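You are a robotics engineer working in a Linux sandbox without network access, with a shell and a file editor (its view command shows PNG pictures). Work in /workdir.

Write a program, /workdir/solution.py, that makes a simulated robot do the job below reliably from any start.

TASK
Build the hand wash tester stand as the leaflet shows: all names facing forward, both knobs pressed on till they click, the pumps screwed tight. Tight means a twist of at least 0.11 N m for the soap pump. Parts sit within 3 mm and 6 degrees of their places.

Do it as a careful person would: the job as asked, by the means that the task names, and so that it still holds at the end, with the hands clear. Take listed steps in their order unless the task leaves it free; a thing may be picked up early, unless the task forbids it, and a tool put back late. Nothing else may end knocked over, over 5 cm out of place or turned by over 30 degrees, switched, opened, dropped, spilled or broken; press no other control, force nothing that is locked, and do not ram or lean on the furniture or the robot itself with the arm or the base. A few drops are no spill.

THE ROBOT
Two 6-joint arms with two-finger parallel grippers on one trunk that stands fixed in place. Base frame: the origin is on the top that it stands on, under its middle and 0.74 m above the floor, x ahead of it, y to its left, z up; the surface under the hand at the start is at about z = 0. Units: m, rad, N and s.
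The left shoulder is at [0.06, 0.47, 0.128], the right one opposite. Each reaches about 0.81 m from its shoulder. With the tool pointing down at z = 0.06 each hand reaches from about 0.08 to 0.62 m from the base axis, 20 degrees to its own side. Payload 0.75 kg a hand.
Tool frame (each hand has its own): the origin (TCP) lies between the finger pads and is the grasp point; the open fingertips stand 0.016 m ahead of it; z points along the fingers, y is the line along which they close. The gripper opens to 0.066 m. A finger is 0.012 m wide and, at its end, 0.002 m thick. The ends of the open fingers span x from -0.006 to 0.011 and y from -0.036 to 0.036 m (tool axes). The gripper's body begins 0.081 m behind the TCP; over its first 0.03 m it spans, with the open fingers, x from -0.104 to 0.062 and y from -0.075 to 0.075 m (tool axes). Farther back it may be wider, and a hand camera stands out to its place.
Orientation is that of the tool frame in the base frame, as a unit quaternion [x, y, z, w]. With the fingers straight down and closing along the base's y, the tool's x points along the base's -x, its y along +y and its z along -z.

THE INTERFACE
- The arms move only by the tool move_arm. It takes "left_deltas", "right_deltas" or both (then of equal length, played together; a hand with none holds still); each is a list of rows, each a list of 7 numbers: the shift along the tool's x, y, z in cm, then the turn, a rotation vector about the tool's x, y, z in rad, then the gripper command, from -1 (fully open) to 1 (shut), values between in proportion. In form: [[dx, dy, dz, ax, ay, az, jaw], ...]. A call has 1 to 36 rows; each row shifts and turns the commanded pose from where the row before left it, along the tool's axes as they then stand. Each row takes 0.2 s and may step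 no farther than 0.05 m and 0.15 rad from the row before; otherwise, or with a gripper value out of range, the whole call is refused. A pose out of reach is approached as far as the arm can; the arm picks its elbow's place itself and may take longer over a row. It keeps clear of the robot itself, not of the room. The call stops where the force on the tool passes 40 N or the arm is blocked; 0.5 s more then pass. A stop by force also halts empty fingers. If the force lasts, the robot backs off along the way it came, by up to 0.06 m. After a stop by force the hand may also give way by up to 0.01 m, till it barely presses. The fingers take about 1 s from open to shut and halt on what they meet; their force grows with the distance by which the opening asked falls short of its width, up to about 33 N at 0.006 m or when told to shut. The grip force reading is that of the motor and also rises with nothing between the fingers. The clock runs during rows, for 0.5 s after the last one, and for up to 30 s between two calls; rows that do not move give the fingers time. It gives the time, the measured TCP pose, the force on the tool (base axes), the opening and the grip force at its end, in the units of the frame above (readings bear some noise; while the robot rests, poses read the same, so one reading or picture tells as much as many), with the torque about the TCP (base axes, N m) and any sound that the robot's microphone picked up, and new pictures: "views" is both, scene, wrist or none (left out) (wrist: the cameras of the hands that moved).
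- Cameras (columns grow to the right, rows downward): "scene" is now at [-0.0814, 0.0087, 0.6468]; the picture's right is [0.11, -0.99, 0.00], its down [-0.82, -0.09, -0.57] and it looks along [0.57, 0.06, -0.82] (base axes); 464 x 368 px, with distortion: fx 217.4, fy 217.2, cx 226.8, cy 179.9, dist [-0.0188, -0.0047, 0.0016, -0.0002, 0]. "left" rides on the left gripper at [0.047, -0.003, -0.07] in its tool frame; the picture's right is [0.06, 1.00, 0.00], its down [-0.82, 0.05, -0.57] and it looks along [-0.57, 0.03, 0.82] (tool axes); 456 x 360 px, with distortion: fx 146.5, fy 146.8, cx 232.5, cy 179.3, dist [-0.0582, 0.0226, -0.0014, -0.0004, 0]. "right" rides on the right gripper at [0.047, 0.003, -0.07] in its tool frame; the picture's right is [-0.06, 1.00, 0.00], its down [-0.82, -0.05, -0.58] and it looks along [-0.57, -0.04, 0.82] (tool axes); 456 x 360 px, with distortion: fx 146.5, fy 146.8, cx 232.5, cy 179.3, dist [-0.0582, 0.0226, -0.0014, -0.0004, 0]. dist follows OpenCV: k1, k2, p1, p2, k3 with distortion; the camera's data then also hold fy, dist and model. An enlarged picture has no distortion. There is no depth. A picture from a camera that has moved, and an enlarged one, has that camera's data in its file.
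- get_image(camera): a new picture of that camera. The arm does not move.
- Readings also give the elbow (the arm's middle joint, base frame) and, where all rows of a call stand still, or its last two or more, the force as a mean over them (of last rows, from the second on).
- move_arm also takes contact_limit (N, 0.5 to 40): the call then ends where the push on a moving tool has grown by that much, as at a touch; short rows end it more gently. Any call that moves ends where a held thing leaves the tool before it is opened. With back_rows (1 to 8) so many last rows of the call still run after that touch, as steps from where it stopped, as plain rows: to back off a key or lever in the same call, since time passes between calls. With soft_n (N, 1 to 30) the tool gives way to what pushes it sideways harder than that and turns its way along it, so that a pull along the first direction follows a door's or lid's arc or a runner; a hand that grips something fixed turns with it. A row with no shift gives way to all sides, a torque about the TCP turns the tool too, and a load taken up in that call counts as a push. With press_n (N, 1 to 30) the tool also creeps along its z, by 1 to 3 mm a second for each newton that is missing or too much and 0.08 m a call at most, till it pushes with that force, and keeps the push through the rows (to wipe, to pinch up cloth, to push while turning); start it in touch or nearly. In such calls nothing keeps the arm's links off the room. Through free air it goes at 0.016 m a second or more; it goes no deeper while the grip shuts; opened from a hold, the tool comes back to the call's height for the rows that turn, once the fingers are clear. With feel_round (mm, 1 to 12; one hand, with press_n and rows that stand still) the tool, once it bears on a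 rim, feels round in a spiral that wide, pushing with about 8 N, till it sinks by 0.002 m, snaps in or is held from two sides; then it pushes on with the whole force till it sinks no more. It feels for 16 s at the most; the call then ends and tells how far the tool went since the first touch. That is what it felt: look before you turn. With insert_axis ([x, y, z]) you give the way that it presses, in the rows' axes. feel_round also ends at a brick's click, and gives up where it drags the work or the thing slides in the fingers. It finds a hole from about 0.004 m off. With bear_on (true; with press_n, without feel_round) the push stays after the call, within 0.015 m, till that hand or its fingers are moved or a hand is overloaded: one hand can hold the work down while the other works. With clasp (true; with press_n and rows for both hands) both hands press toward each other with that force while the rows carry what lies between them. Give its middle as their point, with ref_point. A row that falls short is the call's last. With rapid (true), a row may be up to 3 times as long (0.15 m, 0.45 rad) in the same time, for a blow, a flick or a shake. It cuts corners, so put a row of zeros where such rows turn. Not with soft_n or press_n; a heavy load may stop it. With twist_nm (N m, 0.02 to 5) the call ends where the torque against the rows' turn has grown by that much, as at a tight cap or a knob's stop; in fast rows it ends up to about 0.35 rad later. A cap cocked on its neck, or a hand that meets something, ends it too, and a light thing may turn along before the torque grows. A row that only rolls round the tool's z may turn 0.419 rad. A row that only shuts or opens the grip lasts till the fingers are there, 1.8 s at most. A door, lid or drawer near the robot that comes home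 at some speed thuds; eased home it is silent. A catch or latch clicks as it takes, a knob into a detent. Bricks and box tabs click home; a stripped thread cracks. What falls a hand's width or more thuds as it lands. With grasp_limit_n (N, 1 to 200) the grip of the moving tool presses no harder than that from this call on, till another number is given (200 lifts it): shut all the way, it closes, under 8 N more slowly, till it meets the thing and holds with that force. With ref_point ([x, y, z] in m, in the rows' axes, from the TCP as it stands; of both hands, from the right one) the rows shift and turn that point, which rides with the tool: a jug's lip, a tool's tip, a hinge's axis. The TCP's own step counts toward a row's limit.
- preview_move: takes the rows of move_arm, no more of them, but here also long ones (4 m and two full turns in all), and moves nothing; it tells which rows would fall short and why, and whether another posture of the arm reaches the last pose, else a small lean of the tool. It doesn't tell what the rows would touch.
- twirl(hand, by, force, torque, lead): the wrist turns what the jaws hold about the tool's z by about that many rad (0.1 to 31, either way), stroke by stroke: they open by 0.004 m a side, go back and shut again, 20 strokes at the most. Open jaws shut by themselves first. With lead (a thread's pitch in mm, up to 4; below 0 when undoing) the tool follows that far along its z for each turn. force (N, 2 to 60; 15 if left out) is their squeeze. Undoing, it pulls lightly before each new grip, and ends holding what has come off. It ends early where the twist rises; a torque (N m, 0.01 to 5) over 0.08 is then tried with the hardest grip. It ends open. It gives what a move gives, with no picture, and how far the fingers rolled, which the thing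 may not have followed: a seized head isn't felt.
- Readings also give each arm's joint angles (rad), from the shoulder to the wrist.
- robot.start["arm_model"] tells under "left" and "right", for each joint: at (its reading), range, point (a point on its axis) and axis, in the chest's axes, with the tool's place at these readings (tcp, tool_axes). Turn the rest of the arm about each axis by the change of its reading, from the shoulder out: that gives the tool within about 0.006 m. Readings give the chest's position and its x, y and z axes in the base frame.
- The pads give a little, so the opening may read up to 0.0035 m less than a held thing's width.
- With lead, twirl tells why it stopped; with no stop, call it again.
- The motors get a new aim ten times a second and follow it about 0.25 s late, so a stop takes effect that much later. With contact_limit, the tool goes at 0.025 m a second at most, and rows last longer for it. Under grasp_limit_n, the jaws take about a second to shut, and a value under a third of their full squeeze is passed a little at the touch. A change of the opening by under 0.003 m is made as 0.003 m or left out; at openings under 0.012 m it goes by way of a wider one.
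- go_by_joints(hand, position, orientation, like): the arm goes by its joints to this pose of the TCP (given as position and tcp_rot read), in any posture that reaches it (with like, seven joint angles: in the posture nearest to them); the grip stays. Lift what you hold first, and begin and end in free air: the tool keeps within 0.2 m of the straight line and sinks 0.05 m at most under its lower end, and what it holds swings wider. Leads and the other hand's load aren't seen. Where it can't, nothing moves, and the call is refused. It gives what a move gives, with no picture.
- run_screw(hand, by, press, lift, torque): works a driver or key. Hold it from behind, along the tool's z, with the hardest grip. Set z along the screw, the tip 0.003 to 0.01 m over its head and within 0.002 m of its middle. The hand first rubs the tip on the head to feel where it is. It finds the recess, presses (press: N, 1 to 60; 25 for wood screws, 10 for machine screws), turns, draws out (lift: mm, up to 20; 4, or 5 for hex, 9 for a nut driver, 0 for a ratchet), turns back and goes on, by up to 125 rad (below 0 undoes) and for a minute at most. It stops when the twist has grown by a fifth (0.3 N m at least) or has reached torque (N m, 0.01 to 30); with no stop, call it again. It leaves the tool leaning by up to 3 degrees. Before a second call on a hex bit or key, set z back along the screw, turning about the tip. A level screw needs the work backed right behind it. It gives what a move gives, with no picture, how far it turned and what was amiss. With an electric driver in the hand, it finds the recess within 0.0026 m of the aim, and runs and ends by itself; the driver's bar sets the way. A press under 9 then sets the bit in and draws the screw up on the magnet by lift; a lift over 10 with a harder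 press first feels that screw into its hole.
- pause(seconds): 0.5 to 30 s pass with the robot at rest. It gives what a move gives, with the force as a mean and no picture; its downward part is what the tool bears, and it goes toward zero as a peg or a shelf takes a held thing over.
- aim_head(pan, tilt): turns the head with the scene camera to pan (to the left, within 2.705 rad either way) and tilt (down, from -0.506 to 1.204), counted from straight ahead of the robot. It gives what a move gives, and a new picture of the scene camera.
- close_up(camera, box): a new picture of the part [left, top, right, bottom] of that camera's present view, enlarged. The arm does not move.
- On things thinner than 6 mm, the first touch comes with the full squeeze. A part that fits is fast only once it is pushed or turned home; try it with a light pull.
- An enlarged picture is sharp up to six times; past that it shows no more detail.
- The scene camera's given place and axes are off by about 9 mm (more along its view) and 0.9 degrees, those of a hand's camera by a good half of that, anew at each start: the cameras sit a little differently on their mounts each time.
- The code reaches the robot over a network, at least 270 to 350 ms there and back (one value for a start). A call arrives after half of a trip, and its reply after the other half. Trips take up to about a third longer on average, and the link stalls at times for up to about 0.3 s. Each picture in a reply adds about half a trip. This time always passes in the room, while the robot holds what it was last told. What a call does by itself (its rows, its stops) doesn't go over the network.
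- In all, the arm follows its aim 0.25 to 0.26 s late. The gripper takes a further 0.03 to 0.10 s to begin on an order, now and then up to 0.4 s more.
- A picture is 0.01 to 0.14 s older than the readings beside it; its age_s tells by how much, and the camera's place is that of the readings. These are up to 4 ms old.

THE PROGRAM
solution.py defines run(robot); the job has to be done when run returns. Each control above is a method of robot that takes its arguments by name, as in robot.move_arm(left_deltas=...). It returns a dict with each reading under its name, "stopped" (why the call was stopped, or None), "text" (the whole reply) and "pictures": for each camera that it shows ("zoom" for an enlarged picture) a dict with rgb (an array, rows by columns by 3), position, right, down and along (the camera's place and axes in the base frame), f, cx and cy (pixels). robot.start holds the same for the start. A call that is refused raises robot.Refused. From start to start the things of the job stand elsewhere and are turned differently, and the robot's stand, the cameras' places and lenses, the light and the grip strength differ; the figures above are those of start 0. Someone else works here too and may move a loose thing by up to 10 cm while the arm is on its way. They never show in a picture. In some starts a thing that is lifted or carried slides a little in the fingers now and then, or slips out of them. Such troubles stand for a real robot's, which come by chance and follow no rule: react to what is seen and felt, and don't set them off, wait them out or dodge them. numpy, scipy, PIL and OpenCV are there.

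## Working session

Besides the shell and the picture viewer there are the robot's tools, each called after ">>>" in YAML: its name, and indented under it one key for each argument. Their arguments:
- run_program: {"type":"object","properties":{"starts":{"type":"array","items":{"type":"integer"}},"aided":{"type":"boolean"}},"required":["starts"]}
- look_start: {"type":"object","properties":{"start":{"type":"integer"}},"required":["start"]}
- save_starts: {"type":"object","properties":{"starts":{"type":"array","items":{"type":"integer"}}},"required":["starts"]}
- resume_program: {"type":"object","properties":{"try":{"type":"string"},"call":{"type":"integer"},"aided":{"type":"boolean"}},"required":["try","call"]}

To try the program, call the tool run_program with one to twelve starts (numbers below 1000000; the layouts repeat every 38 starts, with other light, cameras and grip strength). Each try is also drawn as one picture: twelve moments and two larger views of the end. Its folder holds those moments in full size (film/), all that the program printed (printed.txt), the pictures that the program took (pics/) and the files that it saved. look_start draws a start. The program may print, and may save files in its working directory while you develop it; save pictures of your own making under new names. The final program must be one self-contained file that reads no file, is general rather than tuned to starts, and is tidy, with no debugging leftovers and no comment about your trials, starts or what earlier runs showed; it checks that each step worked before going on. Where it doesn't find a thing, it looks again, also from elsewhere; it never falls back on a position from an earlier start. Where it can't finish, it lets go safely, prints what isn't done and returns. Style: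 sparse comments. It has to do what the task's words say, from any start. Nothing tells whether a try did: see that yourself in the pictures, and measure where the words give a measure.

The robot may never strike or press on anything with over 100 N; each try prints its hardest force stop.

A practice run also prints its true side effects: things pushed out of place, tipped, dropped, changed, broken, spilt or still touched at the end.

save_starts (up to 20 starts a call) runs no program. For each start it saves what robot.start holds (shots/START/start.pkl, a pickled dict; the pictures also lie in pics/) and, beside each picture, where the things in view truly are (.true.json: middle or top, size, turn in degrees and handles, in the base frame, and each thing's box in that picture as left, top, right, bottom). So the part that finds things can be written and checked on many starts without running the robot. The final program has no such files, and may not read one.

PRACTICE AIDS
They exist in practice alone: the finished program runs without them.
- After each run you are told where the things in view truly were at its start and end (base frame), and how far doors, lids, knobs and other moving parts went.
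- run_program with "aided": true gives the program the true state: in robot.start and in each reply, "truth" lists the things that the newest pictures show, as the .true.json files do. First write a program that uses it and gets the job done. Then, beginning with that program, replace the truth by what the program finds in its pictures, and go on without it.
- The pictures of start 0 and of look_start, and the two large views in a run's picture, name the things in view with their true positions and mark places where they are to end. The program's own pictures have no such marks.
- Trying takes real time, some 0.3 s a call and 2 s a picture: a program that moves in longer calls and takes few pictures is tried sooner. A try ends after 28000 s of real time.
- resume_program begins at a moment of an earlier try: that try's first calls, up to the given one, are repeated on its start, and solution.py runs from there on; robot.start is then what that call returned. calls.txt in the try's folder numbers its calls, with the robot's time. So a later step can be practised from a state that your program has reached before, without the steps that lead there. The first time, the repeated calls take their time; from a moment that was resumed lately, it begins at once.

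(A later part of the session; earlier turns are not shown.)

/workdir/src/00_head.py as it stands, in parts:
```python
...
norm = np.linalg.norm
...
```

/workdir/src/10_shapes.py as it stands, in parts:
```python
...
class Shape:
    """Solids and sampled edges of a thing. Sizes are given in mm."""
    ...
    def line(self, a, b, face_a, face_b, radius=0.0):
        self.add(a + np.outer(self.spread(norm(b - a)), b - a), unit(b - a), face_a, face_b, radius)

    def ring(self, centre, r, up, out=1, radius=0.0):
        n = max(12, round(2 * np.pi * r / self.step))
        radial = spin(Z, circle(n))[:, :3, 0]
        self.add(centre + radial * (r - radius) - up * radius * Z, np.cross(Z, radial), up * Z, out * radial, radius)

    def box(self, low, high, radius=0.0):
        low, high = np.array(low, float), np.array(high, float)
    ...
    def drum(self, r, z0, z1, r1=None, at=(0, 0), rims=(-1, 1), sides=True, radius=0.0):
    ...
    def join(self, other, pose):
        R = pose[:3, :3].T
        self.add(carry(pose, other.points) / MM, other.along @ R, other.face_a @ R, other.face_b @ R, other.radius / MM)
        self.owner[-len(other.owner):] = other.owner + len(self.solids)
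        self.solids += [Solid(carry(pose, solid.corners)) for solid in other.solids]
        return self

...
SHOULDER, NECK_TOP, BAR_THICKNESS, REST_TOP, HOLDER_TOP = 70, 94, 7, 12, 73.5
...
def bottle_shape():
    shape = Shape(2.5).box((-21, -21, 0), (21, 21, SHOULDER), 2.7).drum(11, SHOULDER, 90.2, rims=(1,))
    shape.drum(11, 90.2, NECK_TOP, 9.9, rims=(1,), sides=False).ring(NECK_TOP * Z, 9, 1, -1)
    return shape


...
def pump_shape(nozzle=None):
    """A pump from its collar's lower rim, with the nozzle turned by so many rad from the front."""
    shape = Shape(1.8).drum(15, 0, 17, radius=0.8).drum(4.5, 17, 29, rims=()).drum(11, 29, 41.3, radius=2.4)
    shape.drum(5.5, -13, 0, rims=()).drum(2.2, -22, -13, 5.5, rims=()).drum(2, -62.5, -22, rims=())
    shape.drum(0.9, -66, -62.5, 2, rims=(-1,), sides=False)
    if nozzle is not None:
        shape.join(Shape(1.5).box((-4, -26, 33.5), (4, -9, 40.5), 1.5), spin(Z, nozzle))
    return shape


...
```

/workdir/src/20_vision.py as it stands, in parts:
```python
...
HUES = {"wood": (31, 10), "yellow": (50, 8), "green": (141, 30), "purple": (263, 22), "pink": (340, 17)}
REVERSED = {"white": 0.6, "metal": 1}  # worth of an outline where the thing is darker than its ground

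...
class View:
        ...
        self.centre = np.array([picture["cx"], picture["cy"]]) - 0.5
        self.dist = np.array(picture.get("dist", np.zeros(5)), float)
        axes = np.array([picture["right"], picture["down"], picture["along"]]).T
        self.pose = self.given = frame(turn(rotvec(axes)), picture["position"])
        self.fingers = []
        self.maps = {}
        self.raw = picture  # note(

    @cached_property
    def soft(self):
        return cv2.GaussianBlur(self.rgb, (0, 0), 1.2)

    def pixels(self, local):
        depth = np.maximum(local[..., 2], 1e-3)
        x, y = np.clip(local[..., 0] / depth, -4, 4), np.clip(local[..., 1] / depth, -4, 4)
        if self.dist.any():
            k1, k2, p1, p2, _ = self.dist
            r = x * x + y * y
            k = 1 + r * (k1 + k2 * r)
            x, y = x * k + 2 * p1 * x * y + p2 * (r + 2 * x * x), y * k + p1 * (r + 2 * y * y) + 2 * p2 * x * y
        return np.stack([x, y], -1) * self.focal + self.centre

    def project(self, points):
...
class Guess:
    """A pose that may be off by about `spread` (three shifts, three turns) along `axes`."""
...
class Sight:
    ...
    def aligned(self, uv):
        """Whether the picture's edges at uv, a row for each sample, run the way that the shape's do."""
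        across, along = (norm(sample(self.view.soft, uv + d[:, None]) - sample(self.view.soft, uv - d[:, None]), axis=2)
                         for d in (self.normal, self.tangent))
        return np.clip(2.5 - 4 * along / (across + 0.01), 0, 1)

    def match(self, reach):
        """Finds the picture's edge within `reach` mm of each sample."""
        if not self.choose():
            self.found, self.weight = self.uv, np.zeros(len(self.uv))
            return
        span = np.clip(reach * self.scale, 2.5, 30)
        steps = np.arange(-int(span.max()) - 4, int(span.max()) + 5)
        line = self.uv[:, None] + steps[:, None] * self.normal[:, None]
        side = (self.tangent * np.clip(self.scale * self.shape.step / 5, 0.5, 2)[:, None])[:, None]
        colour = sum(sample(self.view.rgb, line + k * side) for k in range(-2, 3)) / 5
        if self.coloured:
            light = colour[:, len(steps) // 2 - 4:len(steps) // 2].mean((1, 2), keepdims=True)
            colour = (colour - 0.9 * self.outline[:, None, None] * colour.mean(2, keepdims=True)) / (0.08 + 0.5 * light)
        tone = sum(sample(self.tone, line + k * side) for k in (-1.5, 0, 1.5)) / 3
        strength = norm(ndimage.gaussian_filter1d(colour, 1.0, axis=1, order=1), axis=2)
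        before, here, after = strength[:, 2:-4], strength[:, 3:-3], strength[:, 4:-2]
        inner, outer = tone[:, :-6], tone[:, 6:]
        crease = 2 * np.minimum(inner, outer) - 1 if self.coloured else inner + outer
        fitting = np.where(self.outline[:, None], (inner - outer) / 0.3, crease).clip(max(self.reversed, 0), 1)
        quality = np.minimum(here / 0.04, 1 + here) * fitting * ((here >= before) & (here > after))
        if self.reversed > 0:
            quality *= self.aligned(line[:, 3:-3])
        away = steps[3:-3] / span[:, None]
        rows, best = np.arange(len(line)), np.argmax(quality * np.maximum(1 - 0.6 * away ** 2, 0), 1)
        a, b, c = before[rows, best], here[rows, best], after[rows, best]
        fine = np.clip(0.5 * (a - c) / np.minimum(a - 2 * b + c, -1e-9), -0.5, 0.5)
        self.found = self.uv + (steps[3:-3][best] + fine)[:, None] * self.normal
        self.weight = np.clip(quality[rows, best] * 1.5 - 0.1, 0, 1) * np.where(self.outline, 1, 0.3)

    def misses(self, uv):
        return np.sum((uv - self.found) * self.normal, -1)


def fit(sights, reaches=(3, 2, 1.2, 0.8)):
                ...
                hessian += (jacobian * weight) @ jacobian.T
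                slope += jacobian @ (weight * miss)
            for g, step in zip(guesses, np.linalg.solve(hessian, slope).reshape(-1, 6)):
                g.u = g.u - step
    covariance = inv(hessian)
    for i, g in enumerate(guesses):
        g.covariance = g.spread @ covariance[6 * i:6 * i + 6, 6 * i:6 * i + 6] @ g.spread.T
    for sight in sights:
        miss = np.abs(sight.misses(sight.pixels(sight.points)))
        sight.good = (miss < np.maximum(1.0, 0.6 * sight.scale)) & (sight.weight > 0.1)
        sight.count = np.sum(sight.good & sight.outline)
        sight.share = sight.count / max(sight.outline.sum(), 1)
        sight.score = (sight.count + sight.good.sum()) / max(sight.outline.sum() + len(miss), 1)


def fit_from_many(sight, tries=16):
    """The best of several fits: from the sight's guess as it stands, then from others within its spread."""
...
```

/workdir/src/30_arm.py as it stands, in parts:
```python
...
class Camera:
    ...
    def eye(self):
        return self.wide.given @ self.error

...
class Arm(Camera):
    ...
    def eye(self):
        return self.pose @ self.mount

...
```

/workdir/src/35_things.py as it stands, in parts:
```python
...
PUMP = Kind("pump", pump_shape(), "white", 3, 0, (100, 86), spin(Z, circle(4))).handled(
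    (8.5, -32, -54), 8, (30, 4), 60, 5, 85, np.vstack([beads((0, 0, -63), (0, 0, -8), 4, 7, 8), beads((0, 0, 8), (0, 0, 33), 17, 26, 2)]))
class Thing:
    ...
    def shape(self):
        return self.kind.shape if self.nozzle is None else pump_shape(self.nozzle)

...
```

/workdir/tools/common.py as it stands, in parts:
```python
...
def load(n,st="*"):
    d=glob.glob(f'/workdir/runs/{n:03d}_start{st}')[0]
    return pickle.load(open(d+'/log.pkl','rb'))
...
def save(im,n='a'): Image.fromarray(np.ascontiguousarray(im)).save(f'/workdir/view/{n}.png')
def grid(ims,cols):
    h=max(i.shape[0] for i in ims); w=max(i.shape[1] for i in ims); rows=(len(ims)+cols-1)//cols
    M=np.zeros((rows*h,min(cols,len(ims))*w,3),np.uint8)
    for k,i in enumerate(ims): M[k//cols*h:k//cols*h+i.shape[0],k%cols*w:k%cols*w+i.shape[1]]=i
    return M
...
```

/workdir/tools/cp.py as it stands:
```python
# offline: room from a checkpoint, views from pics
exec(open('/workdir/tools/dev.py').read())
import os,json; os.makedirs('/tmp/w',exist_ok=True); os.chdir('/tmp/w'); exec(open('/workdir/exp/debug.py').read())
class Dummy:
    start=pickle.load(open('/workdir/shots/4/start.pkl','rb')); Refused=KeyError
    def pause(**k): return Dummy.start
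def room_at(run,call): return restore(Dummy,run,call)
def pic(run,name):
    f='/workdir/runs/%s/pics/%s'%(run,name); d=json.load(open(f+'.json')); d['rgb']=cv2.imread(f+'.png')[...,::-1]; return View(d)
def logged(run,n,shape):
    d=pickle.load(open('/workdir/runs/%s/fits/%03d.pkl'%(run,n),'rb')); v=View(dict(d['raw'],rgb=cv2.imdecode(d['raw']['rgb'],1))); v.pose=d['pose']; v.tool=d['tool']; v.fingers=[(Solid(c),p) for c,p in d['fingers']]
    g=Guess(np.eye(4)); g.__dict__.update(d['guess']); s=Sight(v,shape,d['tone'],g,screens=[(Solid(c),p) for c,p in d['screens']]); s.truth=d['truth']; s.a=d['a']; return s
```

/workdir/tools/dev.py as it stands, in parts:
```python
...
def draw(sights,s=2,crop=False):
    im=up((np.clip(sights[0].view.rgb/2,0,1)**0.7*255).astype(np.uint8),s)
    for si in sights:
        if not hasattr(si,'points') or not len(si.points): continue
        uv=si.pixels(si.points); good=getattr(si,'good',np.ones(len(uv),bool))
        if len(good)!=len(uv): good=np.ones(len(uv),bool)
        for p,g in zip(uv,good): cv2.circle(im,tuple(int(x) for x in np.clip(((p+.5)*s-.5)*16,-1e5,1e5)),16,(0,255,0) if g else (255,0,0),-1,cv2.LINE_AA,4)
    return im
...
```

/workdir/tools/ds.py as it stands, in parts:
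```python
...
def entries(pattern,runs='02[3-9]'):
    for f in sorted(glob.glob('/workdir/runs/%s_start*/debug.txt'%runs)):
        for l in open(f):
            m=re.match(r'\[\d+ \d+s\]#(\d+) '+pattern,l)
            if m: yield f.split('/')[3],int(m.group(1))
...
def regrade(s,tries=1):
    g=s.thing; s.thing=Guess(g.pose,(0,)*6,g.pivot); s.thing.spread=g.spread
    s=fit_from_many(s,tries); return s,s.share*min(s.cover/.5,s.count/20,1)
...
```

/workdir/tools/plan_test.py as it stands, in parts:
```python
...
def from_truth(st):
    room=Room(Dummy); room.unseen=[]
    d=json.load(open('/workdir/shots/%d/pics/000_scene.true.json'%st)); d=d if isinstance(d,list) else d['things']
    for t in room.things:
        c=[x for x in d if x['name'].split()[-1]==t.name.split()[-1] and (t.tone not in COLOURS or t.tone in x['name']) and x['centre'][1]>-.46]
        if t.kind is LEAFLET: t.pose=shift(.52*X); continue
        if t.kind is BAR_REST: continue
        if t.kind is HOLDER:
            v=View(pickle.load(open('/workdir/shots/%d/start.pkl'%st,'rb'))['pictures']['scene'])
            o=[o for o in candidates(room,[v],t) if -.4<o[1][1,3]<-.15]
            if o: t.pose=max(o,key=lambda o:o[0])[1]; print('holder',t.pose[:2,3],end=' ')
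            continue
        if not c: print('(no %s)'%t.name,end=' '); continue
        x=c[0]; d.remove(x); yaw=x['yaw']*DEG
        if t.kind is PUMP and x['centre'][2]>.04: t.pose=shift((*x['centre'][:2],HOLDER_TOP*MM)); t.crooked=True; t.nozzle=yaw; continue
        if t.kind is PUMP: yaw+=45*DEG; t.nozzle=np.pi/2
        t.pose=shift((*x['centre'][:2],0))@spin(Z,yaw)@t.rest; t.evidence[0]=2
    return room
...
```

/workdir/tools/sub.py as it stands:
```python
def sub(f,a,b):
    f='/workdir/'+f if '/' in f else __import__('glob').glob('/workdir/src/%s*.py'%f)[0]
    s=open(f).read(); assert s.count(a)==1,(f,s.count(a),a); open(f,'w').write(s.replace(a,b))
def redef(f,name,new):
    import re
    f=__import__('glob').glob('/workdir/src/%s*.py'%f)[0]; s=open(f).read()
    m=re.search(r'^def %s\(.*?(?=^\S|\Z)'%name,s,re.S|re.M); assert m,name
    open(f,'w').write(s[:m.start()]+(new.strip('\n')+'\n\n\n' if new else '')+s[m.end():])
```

```bash
cd /workdir; cp -r src /tmp/src_026; python - <<'E'
exec(open('/workdir/tools/sub.py').read())
sub('20','''    def pixels(self, local):''','''    @cached_property
    def grain(self):
        """The usual strength of an edge that is nothing but noise."""
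        slope = norm(ndimage.gaussian_filter(self.rgb, (1.5, 1, 0), (0, 1, 0)), axis=2)
        return np.percentile(slope[self.soft[..., 1] >= min(0.4, self.soft[..., 1].max())], 35)

    def pixels(self, local):''')
sub('20','''            self.found, self.weight = self.uv, np.zeros(len(self.uv))
            return
''','''            self.found, self.weight, self.edges = self.uv, np.zeros(len(self.uv)), np.full((len(self.uv), 1), np.inf)
            return
''')
sub('20','''        quality = np.minimum(here / 0.04, 1 + here) * fitting * ((here >= before) & (here > after))
        if self.reversed > 0:
            quality *= self.aligned(line[:, 3:-3])
        away = steps[3:-3] / span[:, None]
        rows, best = np.arange(len(line)), np.argmax(quality * np.maximum(1 - 0.6 * away ** 2, 0), 1)
        a, b, c = before[rows, best], here[rows, best], after[rows, best]
        fine = np.clip(0.5 * (a - c) / np.minimum(a - 2 * b + c, -1e-9), -0.5, 0.5)
        self.found = self.uv + (steps[3:-3][best] + fine)[:, None] * self.normal
        self.weight = np.clip(quality[rows, best] * 1.5 - 0.1, 0, 1) * np.where(self.outline, 1, 0.3)
''','''        quality = np.minimum(here / 0.04, 1 + here) * fitting * ((here >= before) & (here > after))
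        if self.reversed > 0:
            quality *= self.aligned(line[:, 3:-3]) * (here > KG * self.view.grain)
        places = steps[3:-3] + np.clip(0.5 * (before - after) / np.minimum(before - 2 * here + after, -1e-9), -0.5, 0.5)
        best = np.arange(len(line)), np.argmax(quality * np.maximum(1 - 0.6 * (places / span[:, None]) ** 2, 0), 1)
        self.found = self.uv + places[best][:, None] * self.normal
        self.weight = np.clip(quality[best] * 1.5 - 0.1, 0, 1) * np.where(self.outline, 1, 0.3)
        self.edges = np.where(quality > np.where(self.outline, KQ, 0.29)[:, None], places - places[best][:, None], np.inf)
''')
sub('20','''        miss = np.abs(sight.misses(sight.pixels(sight.points)))
        sight.good = (miss < np.maximum(1.0, 0.6 * sight.scale)) & (sight.weight > 0.1)
''','''        miss = np.abs(sight.misses(sight.pixels(sight.points))[:, None] - sight.edges).min(1)
        sight.good = miss < np.maximum(1.0, 0.6 * sight.scale)
''')
sub('20','REVERSED = {','KG, KQ = 3.5, 0.14\nREVERSED = {')
E
sed -i 's/^if __name__==.__main__.:/def pumps():/' tools/ds.py; cat > /tmp/a.py <<'E'
exec(open('/workdir/tools/ds.py').read())
print([round(float(logged(r,n,PUMP.shape).view.grain),4) for r,n in list(entries('measure pump [01]'))[::8]])
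for KG,KQ in ((0,.14),(3,.14),(4.5,.14),(6,.14),(4.5,.25)): print(KG,KQ); pumps()
E
python /tmp/a.py
```

```text
[0.0038, 0.004, 0.0022, 0.0034, 0.003, 0.0047, 0.0025, 0.004, 0.0041, 0.0046, 0.0038, 0.0043, 0.0049, 0.0048, 0.0031, 0.0041, 0.0042, 0.0062, 0.0058, 0.0049, 0.0083, 0.0069, 0.0034, 0.0068, 0.003, 0.0024, 0.0033, 0.0027, 0.0044]
0 0.14
true 60 64 71 74 82 87 90 94 96 n=124 [(0.6, '23/0', 25), (0.62, '26/16', 27), (0.64, '26/6', 27), (0.66, '26/0', 249), (0.66, '26/16', 25), (0.66, '26/6', 30), (0.67, '26/0', 217), (0.68, '26/7', 27)]
false 23 32 35 45 50 55 60 63 72 n=102 [(0.62, '26/0', 283), (0.62, '26/0', 314), (0.63, '23/2', 27), (0.63, '26/0', 302), (0.63, '26/0', 307), (0.64, '26/16', 32), (0.7, '26/16', 226), (0.72, '26/19', 28)]
3 0.14
true 60 63 71 74 82 87 90 94 96 n=124 [(0.6, '23/0', 25), (0.62, '26/16', 27), (0.63, '26/6', 30), (0.64, '26/6', 27), (0.66, '26/0', 249), (0.66, '26/16', 25), (0.67, '26/0', 217), (0.68, '26/7', 27)]
false 4 16 30 36 43 49 54 61 72 n=102 [(0.58, '26/0', 283), (0.58, '26/0', 302), (0.58, '26/0', 314), (0.6, '23/2', 27), (0.61, '26/0', 262), (0.62, '26/0', 288), (0.65, '26/0', 307), (0.72, '26/19', 28)]
4.5 0.14
true 59 62 71 74 82 86 90 92 96 n=124 [(0.59, '23/0', 25), (0.6, '26/6', 30), (0.62, '26/16', 27), (0.64, '26/6', 27), (0.66, '26/0', 249), (0.66, '26/16', 25), (0.67, '26/0', 217), (0.68, '26/7', 27)]
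false 0 1 18 30 36 44 49 56 72 n=102 [(0.54, '26/16', 226), (0.55, '26/0', 262), (0.55, '26/0', 283), (0.55, '26/0', 307), (0.56, '23/2', 27), (0.57, '26/0', 288), (0.58, '26/0', 302), (0.72, '26/19', 28)]
6 0.14
true 59 62 71 74 82 86 90 93 96 n=124 [(0.59, '23/0', 25), (0.59, '26/6', 30), (0.62, '26/16', 27), (0.64, '26/6', 27), (0.65, '26/0', 249), (0.66, '26/16', 25), (0.67, '26/0', 217), (0.68, '26/7', 27)]
false 0 0 14 24 34 40 47 56 72 n=102 [(0.5, '26/0', 268), (0.51, '23/2', 27), (0.52, '26/0', 283), (0.54, '26/16', 226), (0.56, '26/0', 302), (0.56, '26/0', 307), (0.58, '26/0', 288), (0.72, '26/19', 28)]
4.5 0.25
true 59 62 70 74 81 86 89 92 95 n=124 [(0.59, '23/0', 25), (0.6, '26/6', 30), (0.62, '26/16', 27), (0.64, '26/6', 27), (0.65, '26/0', 249), (0.66, '26/0', 217), (0.66, '26/16', 25), (0.67, '26/0', 27)]
false 0 1 18 28 36 42 49 55 72 n=102 [(0.53, '26/0', 307), (0.54, '26/0', 283), (0.54, '26/0', 286), (0.54, '26/16', 226), (0.55, '26/0', 262), (0.56, '23/2', 27), (0.57, '26/0', 302), (0.72, '26/19', 28)]
```

```bash
cd /workdir; cat > /tmp/a.py <<'E'
exec(open('/workdir/tools/ds.py').read())
KG=6
def crop(s,z=3,w=170,h=120):
    im=cv2.copyMakeBorder(draw([s],z),h,h,w,w,0); c=((s.uv.min(0)+s.uv.max(0))/2*z).astype(int); return im[c[1]:c[1]+2*h,c[0]:c[0]+2*w]
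ims=[]
for r,n in (('023_start0',25),('026_start6',30),('026_start16',27),('026_start6',27),('026_start19',28),('026_start0',288),('026_start0',307),('026_start0',302)):
    s,q=regrade(logged(r,n,PUMP.shape),4); ims.append(crop(s,min(3,300/np.ptp(s.uv,axis=0).max())))
save(grid(ims,4))
E
python /tmp/a.py
```

```text
(no output)
```

View /workdir/view/a.png

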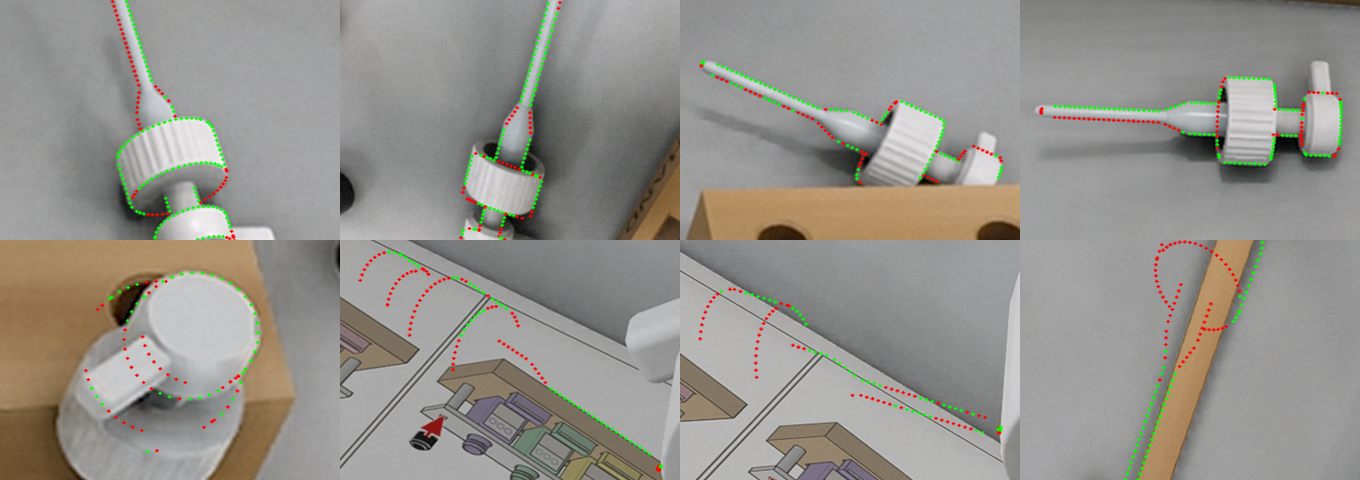

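```bash
cd /workdir
python - <<'E'
import json
for s in range(20):
    d=json.load(open('/workdir/shots/%d/pics/000_scene.true.json'%s)); d=d if isinstance(d,list) else d['things']
    print(s,[(x['name'][-6:],x['tilt'],x['centre'][2]) for x in d if x['tilt'] not in (0,100)],end=' ')
exec(open('/workdir/tools/sub.py').read())
sub('20','KG, KQ = 3.5, 0.14\n','')
sub('20','KG * self','5 * self'); sub('20','KQ, 0.29','0.14, 0.29')
sub('10','''    shape = Shape(1.8).drum(15, 0, 17, radius=0.8).drum(4.5, 17, 29, rims=()).drum(11, 29, 41.3, radius=2.4)
    shape.drum(5.5, -13, 0, rims=()).drum(2.2, -22, -13, 5.5, rims=()).drum(2, -62.5, -22, rims=())
    shape.drum(0.9, -66, -62.5, 2, rims=(-1,), sides=False)
''','''    shape = Shape(1.8).drum(15, 0, 17, radius=0.8).ring(0 * Z, 12, -1, -1)
    shape.drum(4.5, 17, 29, rims=()).drum(11, 29, 41.3, radius=2.4).drum(5.5, -13, 0, rims=()).drum(2.2, -22, -13, 5.5, rims=())
    shape.join(Shape(4).drum(2, -62.5, -22, rims=()).drum(0.9, -66, -62.5, 2, rims=(-1,), sides=False), np.eye(4))
''')
sub('10','''np.cross(Z, radial), up * Z, out * radial, radius)
''','''np.cross(Z, radial), up * Z, out * radial, radius)
        return self
''')
sub('10','''    shape.drum(11, 90.2, NECK_TOP, 9.9, rims=(1,), sides=False).ring(NECK_TOP * Z, 9, 1, -1)
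    return shape
''','''    return shape.drum(11, 90.2, NECK_TOP, 9.9, rims=(1,), sides=False).ring(NECK_TOP * Z, 9, 1, -1)
''')
E
echo; cat > /tmp/a.py <<'E'
exec(open('/workdir/tools/ds.py').read())
pumps()
def regrade(s,tries=1):
    g=s.thing; s.thing=Guess(g.pose,(0,)*6,g.pivot); s.thing.spread=g.spread
    s=fit_from_many(s,tries); return s,s.score*min(s.cover/.5,s.count/20,1)
pumps()
E
python /tmp/a.py; for k in bottle tile bar knob pump; do echo -n "$k: "; cat runs/02[36]_start*/debug.txt | tr -d '[]' | awk -v k=$k '$3=="held"{h=$0} $3=="felt" && h~k {printf "%.0f/%.0f ",$6,sqrt($4*$4+$5*$5)}'; echo; done
```

```text
0 [] 1 [] 2 [] 3 [] 4 [] 5 [] 6 [] 7 [('p pump', 90, 0.014)] 8 [] 9 [] 10 [] 11 [] 12 [] 13 [] 14 [] 15 [] 16 [('p pump', 8, 0.061)] 17 [] 18 [] 19 [('p pump', 4, 0.061)] 
true 53 61 67 72 78 81 86 90 95 n=124 [(0.53, '26/6', 30), (0.57, '23/0', 25), (0.61, '26/0', 249), (0.61, '26/11', 25), (0.62, '23/7', 146), (0.63, '26/16', 25), (0.64, '26/16', 27), (0.65, '26/0', 27)]
false 0 1 9 21 28 34 40 43 70 n=102 [(0.41, '26/0', 323), (0.42, '23/0', 29), (0.42, '26/0', 309), (0.43, '26/0', 278), (0.43, '26/0', 283), (0.43, '26/0', 288), (0.51, '26/16', 226), (0.7, '26/19', 28)]
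true 53 62 68 72 76 79 83 89 96 n=124 [(0.53, '26/6', 30), (0.6, '23/0', 25), (0.62, '23/7', 146), (0.62, '26/11', 25), (0.64, '26/0', 27), (0.64, '26/16', 25), (0.64, '26/16', 27), (0.64, '26/7', 179)]
false 0 1 10 19 24 29 34 42 56 n=102 [(0.36, '26/0', 307), (0.37, '26/0', 285), (0.37, '26/0', 288), (0.38, '26/0', 323), (0.42, '26/0', 309), (0.43, '26/0', 278), (0.49, '26/16', 226), (0.56, '26/19', 28)]
bottle: -2/5 -1/0 -1/0 -1/1 -0/1 -0/2 -1/2 -0/2 0/1 -1/0 -0/2 -1/2 -0/2 -0/1 -1/2 0/1 -0/3 -0/4 -0/3 0/1 0/0 0/1 0/1 -0/1 0/1 -1/0 -0/1 -1/1 -1/3 -0/2 1/1 0/2 0/1 0/2 0/1 -1/2 -1/0 -1/1 -1/1 -0/1 -0/1 -1/2 -1/1 -0/1 -0/2 -1/2 -0/1 0/1 -1/1 -0/1 -1/2 0/5 -1/3 -1/2 0/2 
tile: 1/1 -0/1 -1/0 2/2 2/1 1/1 0/1 0/1 2/1 0/2 1/1 -0/2 0/0 0/1 0/1 -1/1 1/1 0/1 -2/1 1/1 1/2 0/1 -0/1 0/2 2/2 -0/0 0/1 1/2 2/1 1/1 1/2 -0/0 -0/1 1/1 0/1 -1/1 -0/1 -1/1 -1/1 1/1 1/2 -0/2 -1/1 1/1 1/1 4/4 1/1 0/2 2/0 -1/1 -0/0 -0/1 
bar: -0/1 0/1 0/1 -0/1 -0/1 -2/1 0/1 -1/2 13/2 -1/3 -0/1 22/11 -1/1 17/2 -1/2 9/2 9/1 9/2 1/0 
knob: -3/2 -2/4 -3/3 -3/1 -2/4 -2/1 -5/1 1/2 -3/1 -10/5 -5/3 -5/6 -0/0 1/2 1/1 1/1 -1/1 -0/3 -1/1 1/2 0/1 2/15 -1/13 4/3 -0/1 -1/1 1/1 
pump: -1/2 -0/1 -1/3 -1/2 -1/3 -1/1 -0/5 0/4 -2/3 -4/1 -2/3 0/3 -3/2 -0/3 -0/4 -0/6 -0/2 -2/3 -1/1 0/2 41/14 42/9 40/4 40/3 40/5 -2/2 -1/2 0/4 -3/2 -3/2 -2/1 -2/2 -1/3 -3/3 3/8 -3/1 -0/3 -1/2 -2/3 -3/2 -2/1 -1/1 -1/1 -2/2 
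```

```bash
cd /workdir; wc -l src/*.py; ls tools runs | head -150
```

```text
   97 src/00_head.py
  204 src/10_shapes.py
  267 src/20_vision.py
  236 src/30_arm.py
  102 src/35_things.py
  137 src/40_room.py
  110 src/50_calibration.py
  343 src/60_search.py
  128 src/70_plan.py
  217 src/80_handling.py
  116 src/85_screwing.py
   90 src/90_job.py
 2047 total
runs:
001_start0
003_start1
004_start1
005_start1
005_start4
005_start7
006_start4
007_start4
008_start4
009_start0
009_start1
009_start14
009_start17
009_start7
009_start9
010_start4
011_start4
012_start4
013_start4
014_start4
015_start4
016_start4
017_start4
018_start4
019_start4
020_start4
021_start4
022_start4
023_start0
023_start1
023_start14
023_start2
023_start7
023_start9
024_start2
025_start2
026_start0
026_start11
026_start16
026_start19
026_start2
026_start3
026_start6
026_start7

tools:
common.py
cp.py
dbg.sh
dev.py
ds.py
fits.py
found.py
l6.py
mk.sh
mont.py
plan_test.py
sub.py
```

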